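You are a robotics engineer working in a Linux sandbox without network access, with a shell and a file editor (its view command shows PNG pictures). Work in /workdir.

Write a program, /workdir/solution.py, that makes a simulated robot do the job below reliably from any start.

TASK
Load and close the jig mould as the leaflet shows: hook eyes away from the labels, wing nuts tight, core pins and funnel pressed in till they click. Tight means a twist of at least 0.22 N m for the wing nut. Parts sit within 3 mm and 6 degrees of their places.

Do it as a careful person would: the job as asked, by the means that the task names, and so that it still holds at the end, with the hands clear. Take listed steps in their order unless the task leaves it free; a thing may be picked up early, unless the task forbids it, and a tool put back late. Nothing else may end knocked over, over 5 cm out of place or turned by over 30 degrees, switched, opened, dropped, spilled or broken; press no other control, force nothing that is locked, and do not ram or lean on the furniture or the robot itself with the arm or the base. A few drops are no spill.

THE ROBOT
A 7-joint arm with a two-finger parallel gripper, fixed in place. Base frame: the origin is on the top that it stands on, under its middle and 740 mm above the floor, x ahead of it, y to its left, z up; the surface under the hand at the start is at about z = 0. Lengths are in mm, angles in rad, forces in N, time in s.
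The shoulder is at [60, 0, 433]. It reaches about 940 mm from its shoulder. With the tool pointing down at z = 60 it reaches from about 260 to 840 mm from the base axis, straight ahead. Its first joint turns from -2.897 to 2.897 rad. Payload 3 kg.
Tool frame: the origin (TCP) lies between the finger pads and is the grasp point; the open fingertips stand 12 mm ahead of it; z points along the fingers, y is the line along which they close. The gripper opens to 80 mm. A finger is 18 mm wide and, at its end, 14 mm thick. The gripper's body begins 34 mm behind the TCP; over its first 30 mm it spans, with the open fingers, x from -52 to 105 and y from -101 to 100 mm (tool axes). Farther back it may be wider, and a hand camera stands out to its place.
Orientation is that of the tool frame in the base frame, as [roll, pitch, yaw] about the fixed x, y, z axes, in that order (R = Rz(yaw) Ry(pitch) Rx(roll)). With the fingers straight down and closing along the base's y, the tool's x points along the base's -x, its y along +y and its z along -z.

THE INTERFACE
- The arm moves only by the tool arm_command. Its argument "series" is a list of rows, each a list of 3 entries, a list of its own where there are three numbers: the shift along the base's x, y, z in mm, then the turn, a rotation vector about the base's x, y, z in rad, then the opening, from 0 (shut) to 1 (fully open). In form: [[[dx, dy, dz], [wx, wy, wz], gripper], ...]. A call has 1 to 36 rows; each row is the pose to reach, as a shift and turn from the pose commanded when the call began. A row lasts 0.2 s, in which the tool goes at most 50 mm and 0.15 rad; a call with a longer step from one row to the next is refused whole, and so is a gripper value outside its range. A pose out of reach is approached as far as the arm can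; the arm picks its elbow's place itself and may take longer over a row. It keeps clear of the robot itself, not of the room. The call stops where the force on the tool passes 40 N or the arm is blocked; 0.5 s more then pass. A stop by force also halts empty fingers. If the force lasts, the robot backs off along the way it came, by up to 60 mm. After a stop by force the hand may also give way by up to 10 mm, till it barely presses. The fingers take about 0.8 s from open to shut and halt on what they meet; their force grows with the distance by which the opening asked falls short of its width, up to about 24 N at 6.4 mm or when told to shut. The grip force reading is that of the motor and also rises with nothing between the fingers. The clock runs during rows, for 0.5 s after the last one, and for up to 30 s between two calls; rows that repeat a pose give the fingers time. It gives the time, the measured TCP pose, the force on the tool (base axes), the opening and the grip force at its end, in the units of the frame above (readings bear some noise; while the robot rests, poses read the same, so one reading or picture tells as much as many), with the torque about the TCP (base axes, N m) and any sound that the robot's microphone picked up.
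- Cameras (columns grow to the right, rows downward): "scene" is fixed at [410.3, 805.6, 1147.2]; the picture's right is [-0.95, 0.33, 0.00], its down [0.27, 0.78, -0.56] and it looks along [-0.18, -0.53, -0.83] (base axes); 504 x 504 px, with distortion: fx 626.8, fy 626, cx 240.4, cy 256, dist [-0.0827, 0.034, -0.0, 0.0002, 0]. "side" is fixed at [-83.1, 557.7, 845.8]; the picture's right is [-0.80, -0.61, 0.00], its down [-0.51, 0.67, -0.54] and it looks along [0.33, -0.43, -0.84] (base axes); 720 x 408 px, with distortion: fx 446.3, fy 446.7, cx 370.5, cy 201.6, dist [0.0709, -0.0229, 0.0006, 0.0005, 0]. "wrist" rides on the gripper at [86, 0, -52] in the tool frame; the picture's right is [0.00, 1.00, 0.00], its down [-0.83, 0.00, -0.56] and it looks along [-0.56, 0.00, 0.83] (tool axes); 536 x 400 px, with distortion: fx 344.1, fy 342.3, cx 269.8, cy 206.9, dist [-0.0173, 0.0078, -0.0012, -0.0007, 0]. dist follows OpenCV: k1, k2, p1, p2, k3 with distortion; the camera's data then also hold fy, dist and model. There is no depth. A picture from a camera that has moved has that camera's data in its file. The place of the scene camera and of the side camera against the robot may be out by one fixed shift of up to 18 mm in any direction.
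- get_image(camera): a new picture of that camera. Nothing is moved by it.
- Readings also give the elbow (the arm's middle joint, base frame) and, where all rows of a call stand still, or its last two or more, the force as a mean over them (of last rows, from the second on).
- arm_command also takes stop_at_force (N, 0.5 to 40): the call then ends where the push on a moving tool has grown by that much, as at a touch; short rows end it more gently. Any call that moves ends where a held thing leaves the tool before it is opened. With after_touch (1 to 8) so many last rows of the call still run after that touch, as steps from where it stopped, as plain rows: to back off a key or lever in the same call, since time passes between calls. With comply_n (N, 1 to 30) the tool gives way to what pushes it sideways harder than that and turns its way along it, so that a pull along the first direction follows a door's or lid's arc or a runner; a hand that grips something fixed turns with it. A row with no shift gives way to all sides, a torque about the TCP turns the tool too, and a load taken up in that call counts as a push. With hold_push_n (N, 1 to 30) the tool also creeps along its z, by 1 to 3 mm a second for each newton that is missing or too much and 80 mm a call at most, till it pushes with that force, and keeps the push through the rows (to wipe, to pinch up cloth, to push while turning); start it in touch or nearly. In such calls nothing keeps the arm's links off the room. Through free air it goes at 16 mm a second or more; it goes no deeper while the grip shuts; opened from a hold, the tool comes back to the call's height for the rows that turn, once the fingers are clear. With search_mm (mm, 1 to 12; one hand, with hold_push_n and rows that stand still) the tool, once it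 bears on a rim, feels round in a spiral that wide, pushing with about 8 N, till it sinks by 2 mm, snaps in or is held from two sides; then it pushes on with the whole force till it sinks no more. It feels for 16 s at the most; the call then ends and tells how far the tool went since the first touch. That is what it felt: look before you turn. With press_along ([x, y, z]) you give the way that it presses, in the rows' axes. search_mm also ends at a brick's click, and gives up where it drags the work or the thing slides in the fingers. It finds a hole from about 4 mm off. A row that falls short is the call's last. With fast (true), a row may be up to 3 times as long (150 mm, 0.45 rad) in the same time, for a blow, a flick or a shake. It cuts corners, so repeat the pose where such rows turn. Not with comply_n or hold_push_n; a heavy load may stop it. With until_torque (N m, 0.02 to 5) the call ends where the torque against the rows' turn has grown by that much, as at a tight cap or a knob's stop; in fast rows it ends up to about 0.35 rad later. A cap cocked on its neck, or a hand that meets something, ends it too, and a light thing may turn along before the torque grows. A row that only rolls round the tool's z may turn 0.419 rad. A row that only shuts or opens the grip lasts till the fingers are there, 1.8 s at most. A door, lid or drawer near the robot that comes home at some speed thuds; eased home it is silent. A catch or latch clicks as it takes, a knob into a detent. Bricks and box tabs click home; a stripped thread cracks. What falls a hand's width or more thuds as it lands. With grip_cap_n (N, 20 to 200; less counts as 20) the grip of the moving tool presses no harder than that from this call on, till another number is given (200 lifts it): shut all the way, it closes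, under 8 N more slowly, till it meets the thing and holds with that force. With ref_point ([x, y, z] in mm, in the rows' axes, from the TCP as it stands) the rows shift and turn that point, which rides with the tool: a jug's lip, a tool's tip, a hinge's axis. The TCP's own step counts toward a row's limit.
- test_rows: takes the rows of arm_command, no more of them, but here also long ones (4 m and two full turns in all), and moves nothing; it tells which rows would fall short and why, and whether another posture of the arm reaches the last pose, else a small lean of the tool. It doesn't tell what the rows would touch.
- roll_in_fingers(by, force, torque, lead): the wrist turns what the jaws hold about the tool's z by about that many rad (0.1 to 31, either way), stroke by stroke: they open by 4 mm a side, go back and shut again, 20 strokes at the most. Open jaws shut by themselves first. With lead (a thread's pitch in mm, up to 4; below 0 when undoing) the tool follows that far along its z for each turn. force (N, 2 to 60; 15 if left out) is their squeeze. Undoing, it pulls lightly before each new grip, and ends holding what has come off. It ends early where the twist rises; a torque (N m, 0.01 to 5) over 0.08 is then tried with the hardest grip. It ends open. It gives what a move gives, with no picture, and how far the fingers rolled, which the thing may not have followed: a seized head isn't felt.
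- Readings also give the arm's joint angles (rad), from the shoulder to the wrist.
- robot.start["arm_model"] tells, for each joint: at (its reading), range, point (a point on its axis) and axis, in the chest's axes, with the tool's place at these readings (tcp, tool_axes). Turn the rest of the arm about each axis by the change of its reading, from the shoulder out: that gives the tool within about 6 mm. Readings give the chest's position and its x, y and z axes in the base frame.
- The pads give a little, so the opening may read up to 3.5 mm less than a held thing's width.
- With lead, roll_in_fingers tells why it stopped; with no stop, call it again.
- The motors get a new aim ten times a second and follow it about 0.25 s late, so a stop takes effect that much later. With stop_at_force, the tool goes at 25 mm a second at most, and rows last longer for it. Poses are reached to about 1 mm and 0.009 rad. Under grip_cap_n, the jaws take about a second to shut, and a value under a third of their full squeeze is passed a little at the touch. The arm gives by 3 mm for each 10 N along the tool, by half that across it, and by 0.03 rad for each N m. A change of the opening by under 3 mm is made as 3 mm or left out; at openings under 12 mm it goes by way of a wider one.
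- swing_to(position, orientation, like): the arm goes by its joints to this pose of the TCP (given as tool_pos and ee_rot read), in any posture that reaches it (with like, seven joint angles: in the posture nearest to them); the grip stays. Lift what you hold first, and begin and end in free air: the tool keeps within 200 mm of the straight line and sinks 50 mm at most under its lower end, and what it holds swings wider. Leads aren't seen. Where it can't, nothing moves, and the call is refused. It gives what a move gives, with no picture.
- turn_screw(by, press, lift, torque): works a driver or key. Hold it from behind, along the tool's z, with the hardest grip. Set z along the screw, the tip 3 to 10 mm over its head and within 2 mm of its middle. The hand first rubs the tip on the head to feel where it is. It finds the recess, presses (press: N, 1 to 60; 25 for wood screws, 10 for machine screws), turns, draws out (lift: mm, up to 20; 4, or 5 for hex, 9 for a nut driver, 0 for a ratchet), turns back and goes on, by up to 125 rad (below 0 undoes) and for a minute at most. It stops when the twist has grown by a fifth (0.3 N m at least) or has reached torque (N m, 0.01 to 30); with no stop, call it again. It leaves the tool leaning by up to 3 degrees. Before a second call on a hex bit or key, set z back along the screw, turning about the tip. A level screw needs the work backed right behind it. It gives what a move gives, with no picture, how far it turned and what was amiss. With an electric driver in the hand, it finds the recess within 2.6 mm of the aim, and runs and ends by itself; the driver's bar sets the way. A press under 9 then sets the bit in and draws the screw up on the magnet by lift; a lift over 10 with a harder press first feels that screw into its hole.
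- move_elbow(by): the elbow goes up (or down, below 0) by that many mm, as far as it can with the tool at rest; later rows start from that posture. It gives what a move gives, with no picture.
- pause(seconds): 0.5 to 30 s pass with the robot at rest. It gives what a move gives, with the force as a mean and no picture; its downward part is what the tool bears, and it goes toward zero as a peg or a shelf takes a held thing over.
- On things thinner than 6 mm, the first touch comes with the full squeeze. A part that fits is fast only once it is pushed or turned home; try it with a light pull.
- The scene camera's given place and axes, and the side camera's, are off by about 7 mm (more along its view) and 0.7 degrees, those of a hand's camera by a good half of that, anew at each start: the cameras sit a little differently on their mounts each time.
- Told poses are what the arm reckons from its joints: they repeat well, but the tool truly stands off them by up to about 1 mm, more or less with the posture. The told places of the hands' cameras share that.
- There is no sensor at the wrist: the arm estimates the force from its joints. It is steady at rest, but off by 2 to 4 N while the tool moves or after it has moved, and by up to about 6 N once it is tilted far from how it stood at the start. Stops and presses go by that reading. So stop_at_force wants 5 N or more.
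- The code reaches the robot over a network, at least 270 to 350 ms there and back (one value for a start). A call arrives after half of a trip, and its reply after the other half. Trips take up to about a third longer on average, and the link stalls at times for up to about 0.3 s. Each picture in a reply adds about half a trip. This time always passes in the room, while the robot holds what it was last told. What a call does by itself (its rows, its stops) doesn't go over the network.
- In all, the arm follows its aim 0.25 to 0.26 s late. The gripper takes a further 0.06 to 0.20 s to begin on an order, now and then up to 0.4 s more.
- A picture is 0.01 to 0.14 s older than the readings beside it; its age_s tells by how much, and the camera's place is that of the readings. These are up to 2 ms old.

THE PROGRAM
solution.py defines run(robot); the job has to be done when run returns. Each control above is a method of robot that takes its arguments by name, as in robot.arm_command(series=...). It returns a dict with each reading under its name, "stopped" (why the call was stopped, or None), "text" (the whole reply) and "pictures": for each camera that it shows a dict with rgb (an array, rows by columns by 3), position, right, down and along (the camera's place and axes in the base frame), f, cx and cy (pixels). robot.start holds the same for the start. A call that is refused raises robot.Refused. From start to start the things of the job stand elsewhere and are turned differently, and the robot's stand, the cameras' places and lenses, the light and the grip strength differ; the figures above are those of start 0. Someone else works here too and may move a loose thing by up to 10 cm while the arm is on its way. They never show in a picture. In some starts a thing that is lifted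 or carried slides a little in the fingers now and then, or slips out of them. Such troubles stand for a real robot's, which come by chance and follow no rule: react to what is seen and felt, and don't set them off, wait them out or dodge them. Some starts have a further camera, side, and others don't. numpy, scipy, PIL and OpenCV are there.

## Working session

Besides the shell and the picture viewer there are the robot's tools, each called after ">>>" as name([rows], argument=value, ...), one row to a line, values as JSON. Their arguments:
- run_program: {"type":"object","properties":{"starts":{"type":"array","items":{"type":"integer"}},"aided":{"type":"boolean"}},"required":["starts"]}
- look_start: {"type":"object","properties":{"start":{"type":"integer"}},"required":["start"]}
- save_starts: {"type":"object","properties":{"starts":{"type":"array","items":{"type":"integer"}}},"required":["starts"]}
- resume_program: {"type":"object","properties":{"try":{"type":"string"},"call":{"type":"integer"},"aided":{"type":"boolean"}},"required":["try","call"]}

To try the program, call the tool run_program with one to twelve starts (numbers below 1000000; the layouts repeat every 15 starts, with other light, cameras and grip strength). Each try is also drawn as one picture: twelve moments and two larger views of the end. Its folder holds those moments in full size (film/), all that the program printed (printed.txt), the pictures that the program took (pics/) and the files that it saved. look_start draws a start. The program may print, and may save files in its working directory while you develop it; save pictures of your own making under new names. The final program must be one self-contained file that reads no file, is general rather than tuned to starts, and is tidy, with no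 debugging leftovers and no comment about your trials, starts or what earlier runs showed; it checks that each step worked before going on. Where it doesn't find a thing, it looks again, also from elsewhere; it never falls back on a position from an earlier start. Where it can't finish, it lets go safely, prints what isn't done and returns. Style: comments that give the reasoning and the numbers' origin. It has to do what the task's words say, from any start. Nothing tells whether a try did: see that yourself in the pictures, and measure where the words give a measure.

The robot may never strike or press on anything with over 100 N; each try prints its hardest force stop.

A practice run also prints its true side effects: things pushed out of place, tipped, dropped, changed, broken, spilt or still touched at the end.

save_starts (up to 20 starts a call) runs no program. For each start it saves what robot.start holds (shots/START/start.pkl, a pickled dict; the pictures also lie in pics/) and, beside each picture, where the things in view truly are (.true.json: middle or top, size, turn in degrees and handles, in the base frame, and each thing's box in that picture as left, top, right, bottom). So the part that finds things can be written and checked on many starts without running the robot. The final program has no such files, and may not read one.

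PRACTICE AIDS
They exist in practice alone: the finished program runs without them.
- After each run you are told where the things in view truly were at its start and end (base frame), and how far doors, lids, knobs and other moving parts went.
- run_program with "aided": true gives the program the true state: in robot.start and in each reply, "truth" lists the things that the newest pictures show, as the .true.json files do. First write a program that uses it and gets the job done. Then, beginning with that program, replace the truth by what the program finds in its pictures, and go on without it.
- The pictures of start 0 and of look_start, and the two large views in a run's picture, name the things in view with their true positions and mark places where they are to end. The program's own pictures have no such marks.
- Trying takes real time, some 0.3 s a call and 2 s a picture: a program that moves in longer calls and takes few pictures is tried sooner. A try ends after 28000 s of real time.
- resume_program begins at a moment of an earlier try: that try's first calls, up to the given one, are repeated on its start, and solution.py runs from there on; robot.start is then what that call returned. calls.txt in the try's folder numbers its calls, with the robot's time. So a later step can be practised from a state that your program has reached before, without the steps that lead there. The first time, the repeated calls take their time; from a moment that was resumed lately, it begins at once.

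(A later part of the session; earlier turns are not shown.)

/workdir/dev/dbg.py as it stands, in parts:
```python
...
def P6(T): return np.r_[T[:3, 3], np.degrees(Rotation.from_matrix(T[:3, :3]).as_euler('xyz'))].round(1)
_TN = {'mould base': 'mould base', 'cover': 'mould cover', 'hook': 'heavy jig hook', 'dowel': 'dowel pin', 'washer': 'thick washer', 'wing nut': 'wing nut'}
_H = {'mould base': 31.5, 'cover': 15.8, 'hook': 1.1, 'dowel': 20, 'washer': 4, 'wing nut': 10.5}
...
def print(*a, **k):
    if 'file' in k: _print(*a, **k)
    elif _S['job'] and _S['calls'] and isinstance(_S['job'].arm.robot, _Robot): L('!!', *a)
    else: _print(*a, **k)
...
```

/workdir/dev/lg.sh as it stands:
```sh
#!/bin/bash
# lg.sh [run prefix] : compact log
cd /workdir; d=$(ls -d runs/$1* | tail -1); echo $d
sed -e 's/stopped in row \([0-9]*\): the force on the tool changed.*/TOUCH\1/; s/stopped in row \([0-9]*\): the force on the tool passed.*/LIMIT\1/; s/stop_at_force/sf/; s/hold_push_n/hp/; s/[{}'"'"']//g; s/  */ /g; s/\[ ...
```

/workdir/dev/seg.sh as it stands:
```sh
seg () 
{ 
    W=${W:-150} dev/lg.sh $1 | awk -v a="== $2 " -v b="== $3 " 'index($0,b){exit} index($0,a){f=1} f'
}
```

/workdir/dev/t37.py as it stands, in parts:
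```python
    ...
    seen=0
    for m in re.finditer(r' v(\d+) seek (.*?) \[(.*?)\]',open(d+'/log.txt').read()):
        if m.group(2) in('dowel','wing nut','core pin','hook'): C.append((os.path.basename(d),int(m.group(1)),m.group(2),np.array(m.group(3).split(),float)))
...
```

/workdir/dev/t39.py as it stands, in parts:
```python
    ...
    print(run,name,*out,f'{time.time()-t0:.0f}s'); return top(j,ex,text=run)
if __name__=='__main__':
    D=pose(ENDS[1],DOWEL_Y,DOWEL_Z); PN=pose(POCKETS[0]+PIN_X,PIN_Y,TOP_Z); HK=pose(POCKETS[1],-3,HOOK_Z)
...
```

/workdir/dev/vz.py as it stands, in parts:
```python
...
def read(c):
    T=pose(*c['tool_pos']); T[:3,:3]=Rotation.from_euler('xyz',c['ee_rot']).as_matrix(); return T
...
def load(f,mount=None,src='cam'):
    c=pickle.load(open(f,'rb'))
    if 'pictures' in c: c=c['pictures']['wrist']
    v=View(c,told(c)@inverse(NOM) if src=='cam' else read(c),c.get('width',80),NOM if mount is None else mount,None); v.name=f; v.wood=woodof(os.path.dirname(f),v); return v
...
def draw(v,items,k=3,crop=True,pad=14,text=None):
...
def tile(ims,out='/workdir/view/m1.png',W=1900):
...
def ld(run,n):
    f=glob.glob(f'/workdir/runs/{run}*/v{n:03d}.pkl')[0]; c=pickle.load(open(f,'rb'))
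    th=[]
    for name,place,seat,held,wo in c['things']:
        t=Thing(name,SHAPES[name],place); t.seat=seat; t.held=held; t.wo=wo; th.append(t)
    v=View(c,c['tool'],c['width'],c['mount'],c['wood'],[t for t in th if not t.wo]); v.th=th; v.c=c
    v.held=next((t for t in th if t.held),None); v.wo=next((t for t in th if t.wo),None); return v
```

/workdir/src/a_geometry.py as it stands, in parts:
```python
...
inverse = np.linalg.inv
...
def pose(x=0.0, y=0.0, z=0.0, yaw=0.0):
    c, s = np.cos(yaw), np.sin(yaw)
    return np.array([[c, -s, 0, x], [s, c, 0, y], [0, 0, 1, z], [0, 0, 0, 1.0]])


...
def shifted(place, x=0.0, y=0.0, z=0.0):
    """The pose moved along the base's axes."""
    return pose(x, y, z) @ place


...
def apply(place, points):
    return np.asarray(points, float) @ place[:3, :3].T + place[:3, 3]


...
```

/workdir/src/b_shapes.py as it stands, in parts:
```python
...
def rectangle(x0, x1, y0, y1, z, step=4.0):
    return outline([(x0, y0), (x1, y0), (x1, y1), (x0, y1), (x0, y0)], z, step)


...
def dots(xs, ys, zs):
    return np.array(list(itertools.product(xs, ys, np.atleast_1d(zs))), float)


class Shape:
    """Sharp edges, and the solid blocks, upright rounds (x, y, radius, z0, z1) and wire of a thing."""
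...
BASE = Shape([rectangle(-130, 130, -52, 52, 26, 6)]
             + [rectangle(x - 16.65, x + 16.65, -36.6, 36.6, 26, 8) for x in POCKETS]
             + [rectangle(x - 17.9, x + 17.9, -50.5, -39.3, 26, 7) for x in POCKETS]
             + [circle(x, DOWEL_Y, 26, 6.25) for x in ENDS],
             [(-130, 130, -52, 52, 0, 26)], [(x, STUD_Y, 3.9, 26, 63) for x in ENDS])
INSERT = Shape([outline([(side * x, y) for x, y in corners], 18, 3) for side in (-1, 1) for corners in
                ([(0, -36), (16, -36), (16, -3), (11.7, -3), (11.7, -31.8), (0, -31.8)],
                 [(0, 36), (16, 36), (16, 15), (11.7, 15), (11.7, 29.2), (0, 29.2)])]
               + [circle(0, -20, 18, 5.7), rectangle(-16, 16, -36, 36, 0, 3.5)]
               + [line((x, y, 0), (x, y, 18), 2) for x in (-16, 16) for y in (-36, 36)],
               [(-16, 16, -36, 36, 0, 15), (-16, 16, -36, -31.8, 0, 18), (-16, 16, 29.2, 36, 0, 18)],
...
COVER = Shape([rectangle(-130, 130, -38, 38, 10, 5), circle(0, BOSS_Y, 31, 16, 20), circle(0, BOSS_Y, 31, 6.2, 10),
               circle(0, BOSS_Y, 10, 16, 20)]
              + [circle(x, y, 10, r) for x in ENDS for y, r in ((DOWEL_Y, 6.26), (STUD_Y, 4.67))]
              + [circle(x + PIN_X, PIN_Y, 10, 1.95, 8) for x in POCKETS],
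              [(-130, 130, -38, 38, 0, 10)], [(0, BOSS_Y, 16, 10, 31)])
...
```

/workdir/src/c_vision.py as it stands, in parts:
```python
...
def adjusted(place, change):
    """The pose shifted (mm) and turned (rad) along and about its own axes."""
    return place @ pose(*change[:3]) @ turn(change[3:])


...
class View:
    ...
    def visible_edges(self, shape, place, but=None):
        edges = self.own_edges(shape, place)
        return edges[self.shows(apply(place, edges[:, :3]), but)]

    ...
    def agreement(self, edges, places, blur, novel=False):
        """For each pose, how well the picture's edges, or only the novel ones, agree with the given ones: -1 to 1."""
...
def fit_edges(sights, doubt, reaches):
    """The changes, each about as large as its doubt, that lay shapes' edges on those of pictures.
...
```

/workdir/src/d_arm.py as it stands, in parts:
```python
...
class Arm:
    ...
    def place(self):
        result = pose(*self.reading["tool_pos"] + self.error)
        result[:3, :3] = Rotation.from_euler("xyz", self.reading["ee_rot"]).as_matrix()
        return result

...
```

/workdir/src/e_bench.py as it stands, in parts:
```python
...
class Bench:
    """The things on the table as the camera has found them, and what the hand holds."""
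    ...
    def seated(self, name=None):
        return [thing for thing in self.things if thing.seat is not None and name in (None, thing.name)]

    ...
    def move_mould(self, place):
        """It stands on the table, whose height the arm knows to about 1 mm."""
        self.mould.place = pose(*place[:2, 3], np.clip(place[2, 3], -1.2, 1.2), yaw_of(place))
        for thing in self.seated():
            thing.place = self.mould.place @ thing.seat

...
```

View /workdir/view/m1.png

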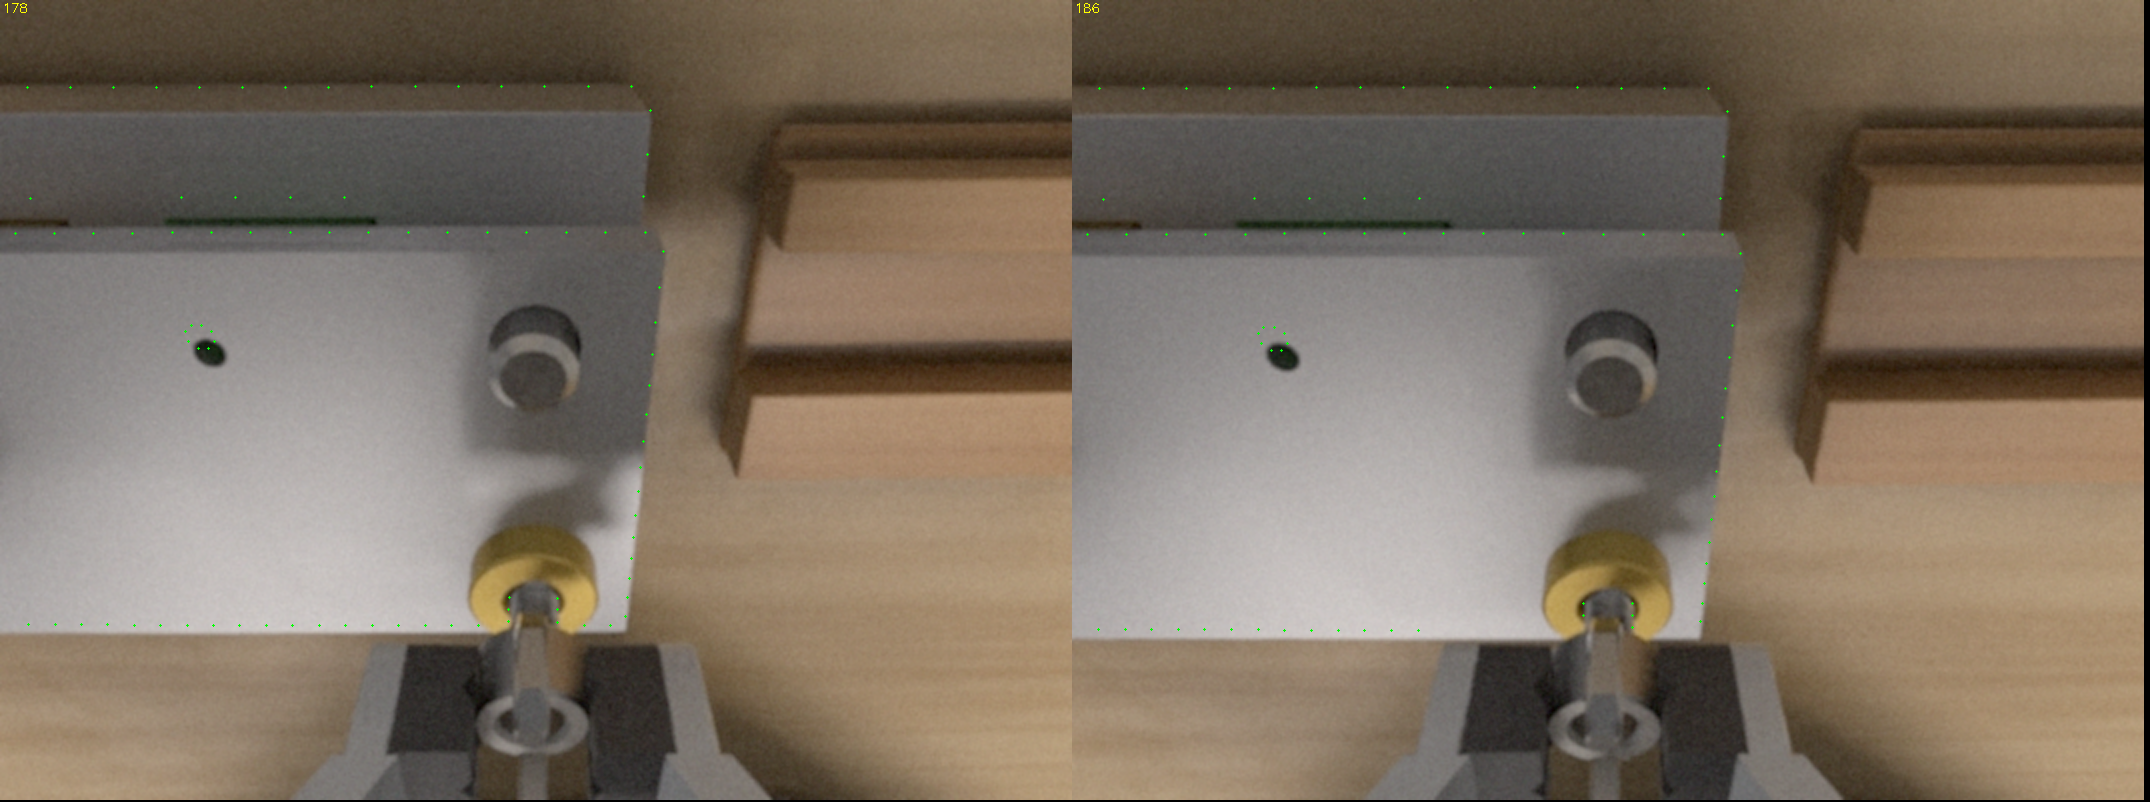

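```bash
cd /workdir/dev && cat > t42.py <<'P'
from vz import *
import re,sys,collections
from multiprocessing import Pool
BASE_FOOT=Shape([rectangle(-130,130,-52,52,0,6)],BASE.blocks)
COVER_FOOT=Shape([rectangle(-130,130,-38,38,0,5)],COVER.blocks)
def bench_of(v):
    b=Bench(None,None); b.things=v.th; b.mould=next(t for t in v.th if t.shape is BASE); b.held=v.held; return b
def fit2(b,view,feet,grid,zs=1.0,extra=()):
    start=shifted(b.mould.place,z=-(1-zs)*b.mould.place[2,3])
    members=[(BASE,b.mould,np.eye(4))]+[(t.shape,t,t.seat) for t in b.seated() if t.shape in (COVER,INSERT,*extra)]
    if feet: members+=[({BASE:BASE_FOOT,COVER:COVER_FOOT}[s],t,seat) for s,t,seat in members if s in feet]
    if grid:
        E=[]
        for s,t,seat in members:
            e=view.visible_edges(s,start@seat,t); E.append(np.c_[apply(seat,e[:,:3]),e[:,3:]@seat[:3,:3].T])
        E=np.vstack(E)
        if len(E)>5:
            pivot=E[:,:3].mean(0)*(1,1,0)
            sh=dots(np.arange(-6,6.1,.75),np.arange(-6,6.1,.75),0)
            places=np.array([start@pose(*pivot+s_,yaw)@pose(*-pivot) for s_ in sh for yaw in (-.015,0,.015)])
            sc=view.agreement(E[::len(E)//150+1],places,1.5)-0.004*np.repeat(np.linalg.norm(sh,axis=1),3)
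            start=places[sc.argmax()]
    sights=[(view,s,lambda c,seat=seat: adjusted(start,c)@seat,t) for s,t,seat in members]
    change,support=fit_edges(sights,[3,3,.6,.003,.003,.02],(4,3,2,1.5,1.5) if grid else (7,5,3,2,1.5,1.5))
    counts=[len(view.visible_edges(s,p(change),t)) for _,s,p,t in sights]
    return adjusted(start,change),np.dot(support,counts)/max(sum(counts),1)
VAR=dict(old=((),0),feet=((BASE,COVER),0),grid=((),1),both=((BASE,COVER),1),cov=((COVER,),1))
def one(a):
    run,n=a; v=ld(run,n); b=bench_of(v)
    t=[t for t in v.c['truth'] if t['name']=='mould base']
    if not t: return None
    T=pose(*t[0]['centre'][:2],0,np.radians(t[0]['yaw'])); rec=b.mould.place
    poi=apply(inverse(T),v.tool[:3,3])*(1,1,0)+(0,0,45)
    rng=np.random.default_rng(n); out={}
    offs=[T@pose(*rng.normal(size=2)*2,rng.uniform(-.6,.6),rng.normal()*.008) for _ in range(3)]+[rec]
    for k,(feet,grid) in VAR.items():
        r=[]
        for o in offs:
            b.move_mould(o); p,s=fit2(b,v,feet,grid); r.append([*(apply(p,poi)-apply(T,poi)),s])
        out[k]=np.array(r)
    return run,n,bool(b.seated('cover')),v.held.name if v.held else '',out
if __name__=='__main__':
    A=[]
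    for d in sorted(glob.glob('/workdir/runs/049*')):
        run=os.path.basename(d); ns=sorted({int(m) for m in re.findall(r' v(\d+) mould',open(d+'/log.txt').read())})
        ns=[n for n in ns if ld(run,n).tool[2,3]<200] if 0 else ns
        A+=[(run,n) for n in ns[::3]]
    print(len(A))
    with Pool(2) as p: R=[r for r in p.map(one,A) if r]
    pickle.dump(R,open('/workdir/dev/t42.pk','wb'))
    for cov in (0,1):
        for k in VAR:
            X=np.array([r[4][k] for r in R if r[2]==cov]); spread=np.linalg.norm(X[:,:,:2]-np.median(X[:,:,:2],1)[:,None],axis=2)
            e=np.linalg.norm(X[:,:,:2],axis=2)
            print(cov,k,len(X),'spread>0.8',(spread>.8).mean().round(3),'err rms',np.sqrt((e**2).mean()).round(2),'>3',(e>3).mean().round(3),'z',X[:,:,2].mean().round(2),X[:,:,2].std().round(2),'sup',np.percentile(X[:,:,3],[2,10,50]).round(2))
P
OMP_NUM_THREADS=1 OPENBLAS_NUM_THREADS=1 timeout 570 python t42.py
```

```text
183
0 old 85 spread>0.8 0.268 err rms 1.91 >3 0.112 z 0.12 0.62 sup [0.33 0.45 0.85]
0 feet 85 spread>0.8 0.306 err rms 1.91 >3 0.118 z 0.09 0.65 sup [0.3  0.44 0.84]
0 grid 85 spread>0.8 0.0 err rms 1.08 >3 0.0 z 0.18 0.32 sup [0.65 0.75 0.86]
0 both 85 spread>0.8 0.0 err rms 1.09 >3 0.0 z 0.16 0.32 sup [0.66 0.73 0.86]
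0 cov 85 spread>0.8 0.0 err rms 1.08 >3 0.0 z 0.18 0.32 sup [0.65 0.75 0.86]
1 old 98 spread>0.8 0.393 err rms 2.73 >3 0.133 z 0.2 0.86 sup [0.2  0.29 0.57]
1 feet 98 spread>0.8 0.367 err rms 2.75 >3 0.148 z 0.09 0.95 sup [0.18 0.29 0.59]
1 grid 98 spread>0.8 0.028 err rms 2.05 >3 0.031 z 0.23 0.47 sup [0.29 0.45 0.61]
1 both 98 spread>0.8 0.026 err rms 2.12 >3 0.023 z 0.17 0.57 sup [0.31 0.47 0.63]
1 cov 98 spread>0.8 0.015 err rms 2.13 >3 0.023 z 0.32 0.44 sup [0.31 0.51 0.65]
```

```bash
cd /workdir/dev && cat > t43.py <<'P'
from t42 import *
R=pickle.load(open('t42.pk','rb'))
C=[r for r in R if r[2]]
C.sort(key=lambda r:r[4]['cov'][:,3].min())
for r in C[:12]: print(r[:4],r[4]['cov'].round(1).tolist())
print()
C2=sorted(C,key=lambda r:-np.linalg.norm(r[4]['cov'][:,:2],axis=1).max())
for r in C2[:8]: print(r[:4],r[4]['cov'].round(1).tolist())
ims=[]
for r in C[:4]+C[30:32]:
    v=ld(*r[:2]); b=bench_of(v); p,s=fit2(b,v,(COVER,),1); b.move_mould(p); c=b.seated('cover')[0]
    ims.append(draw(v,[(BASE,b.mould.place),(COVER,c.place),(COVER_FOOT,c.place)]+[(t.shape,t.place) for t in b.seated() if t.shape is INSERT],k=2,crop=False,text=f'{r[:2]} {s:.2f}')[:700])
tile(ims,W=2150)
P
python t43.py
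```

```text
('049_start145', 107, True, '') [[0.4, -2.0, -0.1, 0.7], [0.4, -2.0, -0.1, 0.8], [0.4, -2.0, -0.2, 0.7], [20.3, 8.5, 0.5, 0.1]]
('049_start143', 121, True, '') [[0.2, -1.5, 0.1, 0.8], [0.3, -1.4, 0.2, 0.8], [0.3, -1.4, 0.2, 0.8], [19.6, 5.5, 1.1, 0.2]]
('049_start135', 373, True, '') [[0.3, 1.5, 0.2, 0.8], [0.3, 1.5, 0.2, 0.8], [0.2, 1.5, 0.1, 0.8], [0.6, 0.6, 0.0, 0.3]]
('049_start135', 332, True, '') [[-0.6, 0.4, 1.3, 0.3], [-0.4, 0.4, 1.5, 0.3], [-0.5, 0.4, 1.5, 0.3], [-0.5, 0.4, 1.4, 0.3]]
('049_start140', 224, True, '') [[0.7, 0.5, 0.2, 0.7], [0.7, 0.5, 0.2, 0.7], [0.7, 0.5, 0.2, 0.8], [1.6, 0.3, 0.8, 0.3]]
('049_start142', 149, True, '') [[-1.1, -0.6, -0.0, 0.3], [-1.1, -0.7, 0.0, 0.3], [-1.1, -0.6, 0.1, 0.3], [-1.1, -0.6, 0.0, 0.3]]
('049_start137', 141, True, '') [[1.0, 1.8, 0.6, 0.3], [1.0, 1.8, 0.6, 0.3], [1.0, 1.8, 0.6, 0.3], [1.0, 1.8, 0.6, 0.3]]
('049_start140', 282, True, '') [[1.2, 0.8, 0.3, 0.6], [1.2, 0.8, 0.3, 0.7], [1.2, 0.8, 0.3, 0.7], [1.3, 0.4, 0.5, 0.3]]
('049_start137', 214, True, '') [[-1.1, 0.7, 0.4, 0.4], [-1.0, 1.2, 0.9, 0.4], [-0.9, 1.6, 1.5, 0.4], [-0.7, 1.0, 1.7, 0.5]]
('049_start137', 211, True, '') [[0.1, 0.2, -0.2, 0.4], [-0.6, -0.4, 0.8, 0.4], [-0.1, -0.0, 0.3, 0.4], [-0.0, 0.1, -0.0, 0.4]]
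('049_start142', 188, True, '') [[0.1, -0.8, 1.2, 0.6], [-0.2, -0.8, 1.1, 0.4], [0.1, -0.7, 1.2, 0.6], [0.0, -0.9, 1.3, 0.6]]
('049_start137', 231, True, 'core pin') [[0.1, 1.7, -0.7, 0.4], [-1.1, 1.7, 0.5, 0.6], [-1.1, 1.7, 0.4, 0.6], [-1.1, 1.7, 0.5, 0.6]]

('049_start145', 107, True, '') [[0.4, -2.0, -0.1, 0.7], [0.4, -2.0, -0.1, 0.8], [0.4, -2.0, -0.2, 0.7], [20.3, 8.5, 0.5, 0.1]]
('049_start143', 121, True, '') [[0.2, -1.5, 0.1, 0.8], [0.3, -1.4, 0.2, 0.8], [0.3, -1.4, 0.2, 0.8], [19.6, 5.5, 1.1, 0.2]]
('049_start137', 167, True, '') [[1.4, -3.7, 0.5, 0.5], [1.3, -4.0, 0.2, 0.5], [1.4, -3.5, 0.8, 0.5], [1.5, -3.3, 1.0, 0.5]]
('049_start137', 290, True, 'core pin') [[-0.7, 3.7, 0.9, 0.6], [-0.7, 3.7, 0.9, 0.6], [-0.5, 3.1, 1.8, 0.6], [-0.4, 2.7, 2.5, 0.6]]
('049_start140', 229, True, 'washer') [[1.2, 2.7, 0.3, 0.6], [1.2, 2.7, 0.3, 0.6], [1.3, 2.7, 0.3, 0.5], [1.4, 2.5, 0.6, 0.6]]
('049_start140', 254, True, 'wing nut') [[1.2, 2.6, 0.3, 0.6], [1.2, 2.6, 0.3, 0.6], [1.2, 2.6, 0.3, 0.6], [1.2, 2.6, 0.2, 0.6]]
('049_start137', 295, True, 'funnel') [[-0.5, 2.2, 1.7, 0.5], [-0.5, 2.3, 1.4, 0.5], [-0.7, 2.5, 0.6, 0.5], [-0.3, 2.1, 2.3, 0.5]]
('049_start137', 201, True, 'wing nut') [[2.5, 0.1, 0.4, 0.7], [2.6, 0.1, 0.5, 0.7], [2.6, 0.1, 0.5, 0.8], [2.5, 0.1, 0.5, 0.8]]
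```

View /workdir/view/m1.png

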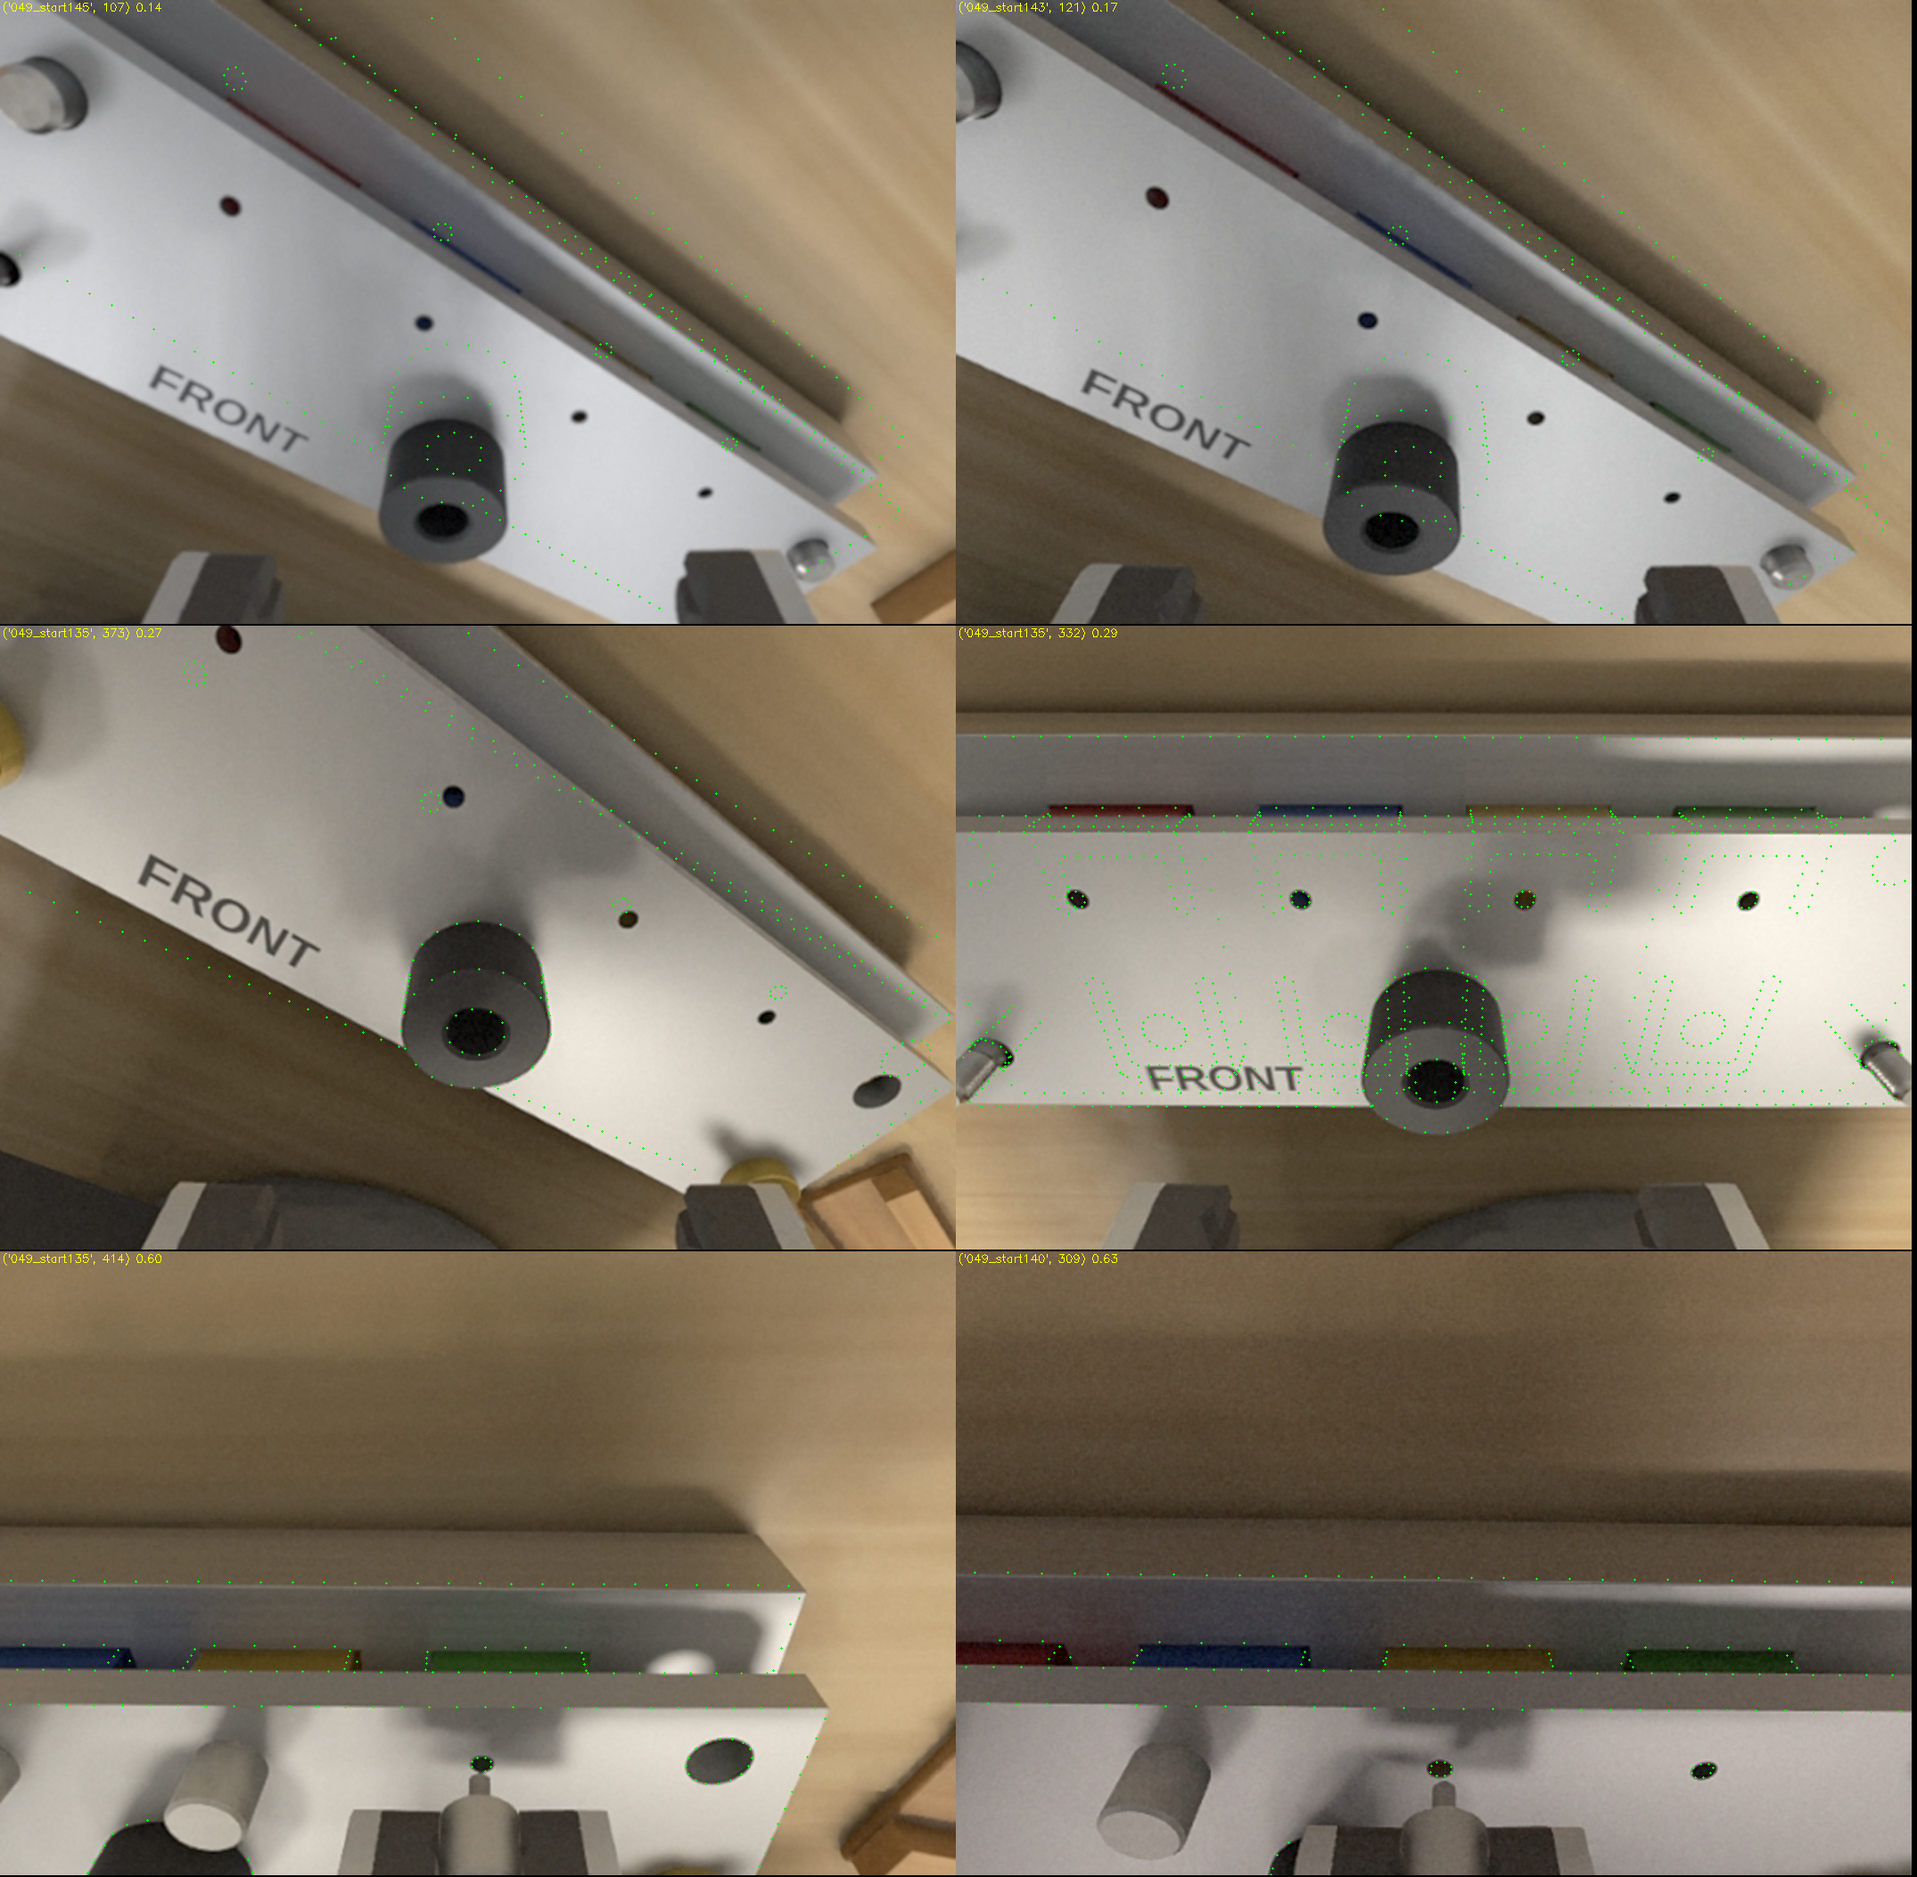

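```bash
cd /workdir && . dev/seg.sh; seg 049_start143 16 17 | grep -v "swing\|seen" | head -90; python - <<'P'
import pickle,glob
for r,a,b in (('143',100,121),('135',318,333)):
  for n in range(a,b):
    d=pickle.load(open(f'/workdir/runs/049_start{r}/v{n:03d}.pkl','rb'))
    print(n,d['call'],[(t['name'][-6:],t['centre'],t.get('tilt'),t.get('foot_top_z')) for t in d['truth'] if any(k in t['name'] for k in ('cover',))], [t['centre'][2] for t in d['truth'] if any(k in t['name'] for k in ('hook','insert'))])
P
```

```text
[727] == 16 the cover t 1164.0 cpu 186 wall 1205 
[736] v104 measure cover True err [-0.7 -0.2 -0.2] -0.5
[738] v105 measure cover True err [-0.4 -0.1 -0.2] -0.5
[740] cmd sf: 7 z 32.5 F [-1.7, 0.6, 0.3] T -0.04 w 55.8 
[741] cmd sf: 6 z 26.1 F [-0.9, 0.5, 0.4] T -0.19 w 55.8 
[742] closed cover w 32.0 of 31.7
[744] picked cover [0. -10. 25. 180. 0. 90.] w 32.0 q [-0.25 0.47 0.61 2.65 1.91 -0.28 1.49]
[746] !! INJECTED cover lift [349. 35.]
[746] !! Trying again: injected.
[748] v105 seek cover [359.14 35.36 64.9]
[764] v108 refound cover [356.5 34.8 0.3 0. 0. -89.5] err [-0.5 -0.2 0.1] -0.5 cpu 207
[773] v109 measure cover True err [-0.4 -0.2 0.1] -0.5
[775] v110 measure cover True err [-0.4 -0.2 0.1] -0.5
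[777] cmd sf: 7 z 33.7 F [-0.9, 0.2, 0.4] T 0.05 w 56.1 
[778] cmd sf: 6 z 25.5 F [-1.5, 0.0, 1.1] T -0.01 w 56.1 
[779] closed cover w 32.0 of 31.7
[781] picked cover [0. -10. 25. 180. 0. 90.] w 32.0 q [-0.21 0.46 0.56 2.64 1.98 -0.26 1.44]
[785] v111 held 0.58 [-0.3 -0.1 0. -0.1 0.2 0.1] err [-0.1 0.7 0.8] -0.2
[785] v111 mould 0.86 [244.32 65.66 -0.07] -90.11
[788] v112 held 0.52 [-0.3 -0.1 -0.1 -0.1 0.3 0.1] err [-0. 0.7 0.2] -0.2
[788] v112 mould 0.75 [244.59 65.8 0.13] -90.06
[791] cmd sf: 7 z 64.0 F [-0.8, -0.8, -4.8] T 0.06 w 32.0 TOUCH21
[792] cmd hp: 8, comply_n: 2 z 62.9 F [-1.6, -1.0, 1.3] T -0.19 w 32.0 
[792] let go at 1.6
[800] cmd sf: 6 z 81.7 F [-0.7, 0.3, 1.2] T 0.08 w 8.2 TOUCH17
[801] cmd hp: 14.0 z 81.6 F [-0.8, 1.2, 14.4] T 0.09 w 7.8 
[802] cmd hp: 20.0 z 81.6 F [-0.8, 1.8, 20.9] T 0.09 w 7.8 
[804] pushed 2.2 False
[804] !! Trying again: the cover does not go down.
[805] v112 seek cover [244.59 65.8 51.83]
[820] v115 refound cover [243.9 65.8 36.5 0. 0. -90.8] err [-1.1 -0.2 -0.7] -0.8 cpu 225
[831] cmd sf: 6 z 81.4 F [-0.7, -0.3, 0.9] T -0.13 w 7.1 TOUCH16
[832] cmd hp: 14.0 z 81.3 F [-0.3, -0.1, 13.4] T -0.12 w 7.1 
[833] cmd hp: 20.0 z 81.2 F [-2.3, 0.3, 20.4] T -0.1 w 7.1 
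[835] pushed 1.8 False
[835] !! Trying again: the cover does not go down.
[836] v115 seek cover [244.59 65.8 51.83]
[846] v118 refound cover [244. 65.5 37.2 0. 0. -90.7] err [-1. -0.5 -0.] -0.7 cpu 240
[853] cmd sf: 6 z 81.2 F [-1.1, 0.6, -0.4] T -0.24 w 8.8 TOUCH18
[854] cmd hp: 14.0 z 81.1 F [-0.4, 0.1, 16.7] T -0.25 w 8.8 
[855] cmd hp: 20.0 z 81.0 F [-0.3, -0.2, 20.2] T -0.25 w 8.8 
[857] pushed 1.6 False
[860] v119 mould 0.28 [244.59 65.8 0.13] -90.06
[860] v119 mould 0.28 [243.34 65.59 0.13] -91.05
[860] v119 inspect [0.4 -0.6 0.7 -0.3 -0.7 -0.3] err [-0.4 -0.2 -0.9] -0.1
100 715 [(' cover', [360.0, 35.0, 16.0], 0, [0.0, 32.0])] [27.0, 36.0, 27.0, 35.0, 27.0, 35.0, 27.0, 35.0]
101 719 [(' cover', [360.0, 35.0, 16.0], 0, [0.0, 32.0])] [27.0, 36.0, 27.0, 35.0, 27.0, 35.0, 27.0, 35.0]
102 723 [(' cover', [360.0, 35.0, 16.0], 0, [0.0, 32.0])] [27.0, 36.0, 27.0, 35.0, 27.0, 35.0, 27.0, 35.0]
103 727 [(' cover', [360.0, 35.0, 16.0], 0, [0.0, 32.0])] [27.0, 36.0, 27.0, 35.0, 27.0, 35.0, 27.0, 35.0]
104 736 [(' cover', [360.0, 35.0, 16.0], 0, [0.0, 32.0])] [27.0, 36.0, 27.0, 35.0, 27.0, 35.0, 27.0, 35.0]
105 738 [(' cover', [360.0, 35.0, 16.0], 0, [0.0, 32.0])] [27.0, 36.0, 27.0, 35.0, 27.0, 35.0, 27.0, 35.0]
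106 752 [(' cover', [357.0, 35.0, 16.0], 0, [0.0, 32.0])] [27.0, 36.0, 27.0, 35.0, 27.0, 35.0, 27.0, 35.0]
107 758 [(' cover', [357.0, 35.0, 16.0], 0, [0.0, 32.0])] [27.0, 36.0, 27.0, 35.0, 27.0, 35.0, 27.0, 35.0]
108 764 [(' cover', [357.0, 35.0, 16.0], 0, [0.0, 32.0])] [27.0, 36.0, 27.0, 35.0, 27.0, 35.0, 27.0, 35.0]
109 773 [(' cover', [357.0, 35.0, 16.0], 0, [0.0, 32.0])] [27.0, 36.0, 27.0, 35.0, 27.0, 35.0, 27.0, 35.0]
110 775 [(' cover', [357.0, 35.0, 16.0], 0, [0.0, 32.0])] [27.0, 36.0, 27.0, 35.0, 27.0, 35.0, 27.0, 35.0]
111 785 [(' cover', [245.0, 65.0, 105.0], 0, [89.0, 122.0])] [27.0, 36.0, 27.0, 35.0, 27.0, 35.0, 27.0, 35.0]
112 788 [(' cover', [245.0, 64.0, 84.0], 1, [67.0, 100.0])] [27.0, 36.0, 27.0, 35.0, 27.0, 35.0, 27.0, 35.0]
113 809 [(' cover', [245.0, 66.0, 53.0], 1, [36.0, 71.0])] [27.0, 36.0, 27.0, 35.0, 27.0, 35.0, 27.0, 35.0]
114 815 [(' cover', [245.0, 66.0, 53.0], 1, [36.0, 71.0])] [27.0, 36.0, 27.0, 35.0, 27.0, 35.0, 27.0, 35.0]
115 820 [(' cover', [245.0, 66.0, 53.0], 1, [36.0, 71.0])] [27.0, 36.0, 27.0, 35.0, 27.0, 35.0, 27.0, 35.0]
116 840 [(' cover', [245.0, 66.0, 53.0], 1, [36.0, 71.0])] [27.0, 36.0, 27.0, 35.0, 27.0, 35.0, 27.0, 35.0]
117 843 [(' cover', [245.0, 66.0, 53.0], 1, [36.0, 71.0])] [27.0, 36.0, 27.0, 35.0, 27.0, 35.0, 27.0, 35.0]
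118 846 [(' cover', [245.0, 66.0, 53.0], 1, [36.0, 71.0])] [27.0, 36.0, 27.0, 35.0, 27.0, 35.0, 27.0, 35.0]
119 860 [(' cover', [245.0, 66.0, 53.0], 1, [36.0, 71.0])] [27.0, 36.0, 27.0, 35.0, 27.0, 35.0, 27.0, 35.0]
120 866 [(' cover', [245.0, 66.0, 53.0], 1, [36.0, 71.0])] [27.0, 36.0, 27.0, 35.0, 27.0, 35.0, 27.0, 35.0]
318 1619 [(' cover', [245.0, 65.0, 83.0], 1, [66.0, 101.0])] [27.0, 37.0, 27.0, 35.0, 27.0, 35.0, 27.0, 35.0]
319 1640 [(' cover', [245.0, 65.0, 53.0], 1, [35.0, 71.0])] [27.0, 37.0, 27.0, 35.0, 27.0, 35.0, 27.0, 35.0]
320 1643 [(' cover', [245.0, 65.0, 53.0], 1, [35.0, 71.0])] [27.0, 37.0, 27.0, 35.0, 27.0, 35.0, 27.0, 35.0]
321 1649 [(' cover', [245.0, 65.0, 53.0], 1, [35.0, 71.0])] [27.0, 37.0, 27.0, 35.0, 27.0, 35.0, 27.0, 35.0]
322 1664 [(' cover', [245.0, 65.0, 53.0], 1, [35.0, 71.0])] [27.0, 37.0, 27.0, 35.0, 27.0, 35.0, 27.0, 35.0]
323 1667 [(' cover', [245.0, 65.0, 53.0], 1, [35.0, 71.0])] [27.0, 37.0, 27.0, 35.0, 27.0, 35.0, 27.0, 35.0]
324 1670 [(' cover', [245.0, 65.0, 53.0], 1, [35.0, 71.0])] [27.0, 37.0, 27.0, 35.0, 27.0, 35.0, 27.0, 35.0]
325 1685 [(' cover', [245.0, 65.0, 53.0], 1, [35.0, 71.0])] [27.0, 37.0, 27.0, 35.0, 27.0, 35.0, 27.0, 35.0]
326 1688 [(' cover', [245.0, 65.0, 53.0], 1, [35.0, 71.0])] [27.0, 37.0, 27.0, 35.0, 27.0, 35.0, 27.0, 35.0]
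327 1691 [(' cover', [245.0, 65.0, 53.0], 1, [35.0, 71.0])] [27.0, 37.0, 27.0, 35.0, 27.0, 35.0, 27.0, 35.0]
328 1696 [(' cover', [245.0, 65.0, 53.0], 1, [35.0, 71.0])] [27.0, 37.0, 27.0, 35.0, 27.0, 35.0, 27.0, 35.0]
329 1698 [(' cover', [245.0, 65.0, 53.0], 1, [35.0, 71.0])] [27.0, 37.0, 27.0, 35.0, 27.0, 35.0, 27.0, 35.0]
330 1710 [(' cover', [244.0, 65.0, 105.0], 0, [88.0, 122.0])] [27.0, 36.0, 27.0, 35.0, 27.0, 35.0, 27.0, 35.0]
331 1713 [(' cover', [245.0, 65.0, 82.0], 0, [65.0, 99.0])] [27.0, 36.0, 27.0, 35.0, 27.0, 35.0, 27.0, 35.0]
332 1731 [(' cover', [244.0, 65.0, 53.0], 1, [36.0, 71.0])] [27.0, 37.0, 27.0, 35.0, 27.0, 35.0, 27.0, 35.0]
```

```bash
cd /workdir && . dev/seg.sh; seg 049_start143 5 6 | grep -v "swing\|seen" | tail -22;  seg 049_start135 5 6 | grep -v "swing\|seen" | tail -12; python - <<'P'
import pickle,glob
for r in ('143','135'):
  last=None
  for f in sorted(glob.glob(f'/workdir/runs/049_start{r}/v*.pkl')):
    d=pickle.load(open(f,'rb'))
    s=[(t['centre'],t.get('tilt'),t.get('yaw'),t.get('foot_top_z')) for t in d['truth'] if 'hook' in t['name'] and t['centre'][0]<275 and 110<t['centre'][1]<160 and t['centre'][2]<45]
    if s!=last: print(r,f[-8:],d['call'],s)
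    last=s
P
```

```text
[362] == 5 hook 1 t 579.5 cpu 111 wall 669 
[368] v53 measure hook True err [-0.6 -0.1 0.4] 0.3
[370] v54 measure hook True err [-0.7 0.1 0.4] 0.5
[372] cmd sf: 7 z 36.3 F [-0.8, 0.5, 1.0] T -0.17 w 16.0 
[373] cmd sf: 6 z 28.0 F [-0.8, -1.7, 1.6] T -0.21 w 16.0 
[374] closed hook w 0.7 of 1.2
[376] picked hook [-9. 7.5 10.2 180. 0. 90.] w 0.7 q [-1.17 0.33 0. 2.81 -2.31 -0.01 -2.15]
[380] v55 held 0.69 [-0.1 -0. -0.7 -0. 0. -0.] err [-0.9 0.2 -0.1] -0.3
[380] v55 mould 0.86 [244.1 65. 0.11] -89.99
[383] v56 held 0.71 [-0.1 0. -0.7 0.1 0. -0.] err [-1.4 -0.2 -0.3] -0.1
[383] v56 mould 0.88 [243.95 65.14 0.26] -89.96
[384] cmd sf: 6 z 48.7 F [-1.0, 0.0, 0.7] T -0.02 w 0.7 TOUCH5
[384] let go at 5.3
[389] v57 mould 0.84 [244.22 65.15 0.24] -89.98
[389] v57 inspect [0.2 0. 0.1 -0.2 0. 0.5] err [-1.2 -0.3 -0.1] 0.0
[401] cmd sf: 7 z 35.9 F [0.0, -1.2, -0.2] T 0.11 w 15.6 
[402] cmd sf: 6 z 28.7 F [0.1, -1.0, -0.5] T 0.21 w 15.6 
[403] closed hook w 0.7 of 1.2
[405] picked hook [-9. 7.5 10.2 180. 0. 90.] w 0.7 q [-1.03 0.36 -0.16 2.72 -2.37 -0.08 -1.67]
[409] v49 held 0.59 [-0.2 0. 0.2 0. -0. -0.] err [-0.2 0.1 0.3] -0.2
[409] v49 mould 0.89 [244.73 65.85 -0.25] -90.06
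[412] v50 held 0.72 [-0.4 -0.1 0.1 0.2 0. -0.1] err [-0.6 0.1 0.7] -0.0
[412] v50 mould 0.85 [244.56 65.59 0.09] -90.09
[414] cmd sf: 6 z 48.4 F [0.6, -0.7, 2.8] T 0.21 w 0.7 TOUCH5
[414] let go at 4.4
[419] v51 mould 0.87 [244.75 65.55 0.12] -90.07
[419] v51 inspect [0.7 0.4 0.1 -0.3 0. 0.3] err [-0.6 0.2 -0.2] -0.1
143 v001.pkl 5 []
143 v056.pkl 383 [([242.0, 138.0, 44.0], 0, -90.0, [42.0, 45.0])]
143 v057.pkl 389 [([242.0, 138.0, 35.0], 0, -90.0, [33.0, 36.0])]
143 v121.pkl 874 []
143 v166.pkl 1226 [([265.0, 147.0, 35.0], 0, -90.0, [33.0, 36.0])]
135 v001.pkl 5 []
135 v050.pkl 412 [([242.0, 138.0, 43.0], 1, -90.0, [42.0, 45.0])]
135 v051.pkl 419 [([242.0, 138.0, 35.0], 0, -90.0, [33.0, 36.0])]
135 v334.pkl 1747 []
135 v373.pkl 2055 [([250.0, 137.0, 35.0], 0, -89.0, [33.0, 36.0])]
135 v411.pkl 2311 [([250.0, 136.0, 35.0], 0, -90.0, [33.0, 36.0])]
```

```bash
cd /workdir && python - <<'P'
import pickle,glob
for r in ('143','135'):
  last=None
  for f in sorted(glob.glob(f'/workdir/runs/049_start{r}/v*.pkl')):
    d=pickle.load(open(f,'rb'))
    s=[(t['centre'],t.get('tilt'),t.get('yaw'),t.get('foot_top_z')) for t in d['truth'] if 'hook' in t['name'] and t['centre'][0]<300 and -40<t['centre'][1]<160 and 35.5<t['centre'][2]<41]
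    if s!=last: print(r,f[-8:],d['call'],s)
    last=s
P
. dev/seg.sh; seg 049_start143 6 9 | grep -v "swing\|seen\|cmd" | tail -42
```

```text
143 v001.pkl 5 []
143 v079.pkl 536 [([246.0, -6.0, 36.0], 3, -91.0, [33.0, 39.0])]
143 v113.pkl 809 [([246.0, -6.0, 36.0], 2, -91.0, [33.0, 39.0])]
143 v121.pkl 874 []
135 v001.pkl 5 []
135 v081.pkl 619 [([257.0, 43.0, 38.0], 27, -28.0, [25.0, 52.0])]
135 v086.pkl 643 []
135 v088.pkl 653 [([242.0, -4.0, 36.0], 4, -96.0, [33.0, 40.0])]
135 v312.pkl 1588 [([241.0, -4.0, 37.0], 4, -96.0, [33.0, 40.0])]
135 v317.pkl 1616 [([241.0, -4.0, 37.0], 5, -96.0, [33.0, 40.0])]
135 v319.pkl 1640 [([240.0, -4.0, 37.0], 0, -96.0, [35.0, 38.0])]
135 v330.pkl 1710 [([240.0, -5.0, 36.0], 4, -96.0, [33.0, 40.0])]
135 v332.pkl 1731 [([240.0, -6.0, 37.0], 1, -96.0, [35.0, 38.0])]
135 v334.pkl 1747 []
[407] v60 mould 0.87 [244.46 65.32 0.1] -89.92
[410] v61 held 0.79 [0. -0.1 -0.4 0. -0. -0.1] err [-1.1 -0.4 0.3] 0.1
[410] v61 mould 0.84 [244.29 65.2 0.12] -89.95
[413] let go at 4.6
[418] v62 mould 0.84 [244.08 65.4 0.27] -89.99
[418] v62 inspect [0.4 0.4 0. -0.3 0.1 1.] err [-1.3 0.8 -0.] 0.0
[418] == 7 hook 3 t 661.9 cpu 116 wall 726 
[424] v63 measure hook True err [-1.3 0.2 0.4] 0.7
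[426] v64 measure hook True err [-1.2 0.1 0.4] 0.3
[430] closed hook w 0.7 of 1.2
[432] picked hook [-9. 7.5 10.2 180. 0. 90.] w 0.7 q [-0.81 0.47 -0.41 2.52 -2.33 -0.26 -2.12]
[436] v65 held 0.71 [0.1 -0. 0. 0. -0.1 -0.] err [-1.1 0.4 0.] 0.0
[436] v65 mould 0.86 [244.25 65.47 0.15] -90.02
[439] v66 held 0.77 [0. 0. 0. 0. -0.1 -0.] err [-1.6 0.2 0.3] 0.1
[439] v66 mould 0.86 [244.21 65.52 0.33] -90.07
[442] let go at 4.8
[447] v67 mould 0.88 [244.32 65.36 0.27] -90.03
[447] v67 inspect [0.7 0.4 -0.1 -0.5 0. -0.6] err [-1.1 0.7 -0.] 1.0
[447] == 8 hook 4 t 702.2 cpu 119 wall 756 
[448] slide rack [197.4 -199.7 -0. -0. -0. -82.] [26.79 -64.67]
[453] v68 follow rack [197.8 -199.6 -0. -0. -0. -81.9] 
[467] v69 follow rack [225.4 -265.4 -0. 0. -0. -82.] 
[467] slid rack [26.79 -64.67] True
[475] v70 measure hook True err [-0.5 -0.1 0.4] 0.4
[477] v71 measure hook True err [-0.7 -0.2 0.4] 0.2
[481] closed hook w 0.7 of 1.2
[483] picked hook [-9. 7.5 10.2 180. 0. 90.] w 0.7 q [-0.9 0.37 -0.17 2.7 -2.39 -0.1 -1.96]
[491] !! INJECTED hook f 1.0 [270. 0.] lean -0.35
[491] !! Trying again: injected.
[492] v71 seek hook [262.02 -8.74 117.9]
[508] v74 refound hook [239.8 -46.9 26.2 0. 0. -147.5] err [-1.2 1.1 0.3] -0.5 cpu 146
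[513] v75 measure hook True err [-1. 0.8 0.3] -0.7
[515] v76 measure hook True err [-1.5 0.5 0.3] -0.2
[519] closed hook w 0.7 of 1.2
[521] picked hook [-9. 11.5 9.6 180. 0. 90.] w 0.7 q [-0.94 0.31 0.27 2.9 -2.17 0.1 -0.64]
[525] v77 held 0.64 [-3.1 -0.1 9.4 -0.1 0.4 0.2] err [-4.8 0.5 -4.1] -0.2
[525] v77 mould 0.91 [244.41 65.41 0.32] -90.14
[528] v78 held 0.64 [-3.1 -0.2 9.5 -0. 0.4 0.2] err [-4.1 0.3 -5.] -0.2
[528] v78 mould 0.84 [244.53 65.43 0.19] -90.08
[531] let go at 0.3
[536] v79 mould 0.88 [244.32 65.5 0.41] -90.05
[536] v79 inspect [-0.2 0.3 0.1 -0.1 0. -0.1] err [-4.7 -0.2 -0.9] 0.9
```

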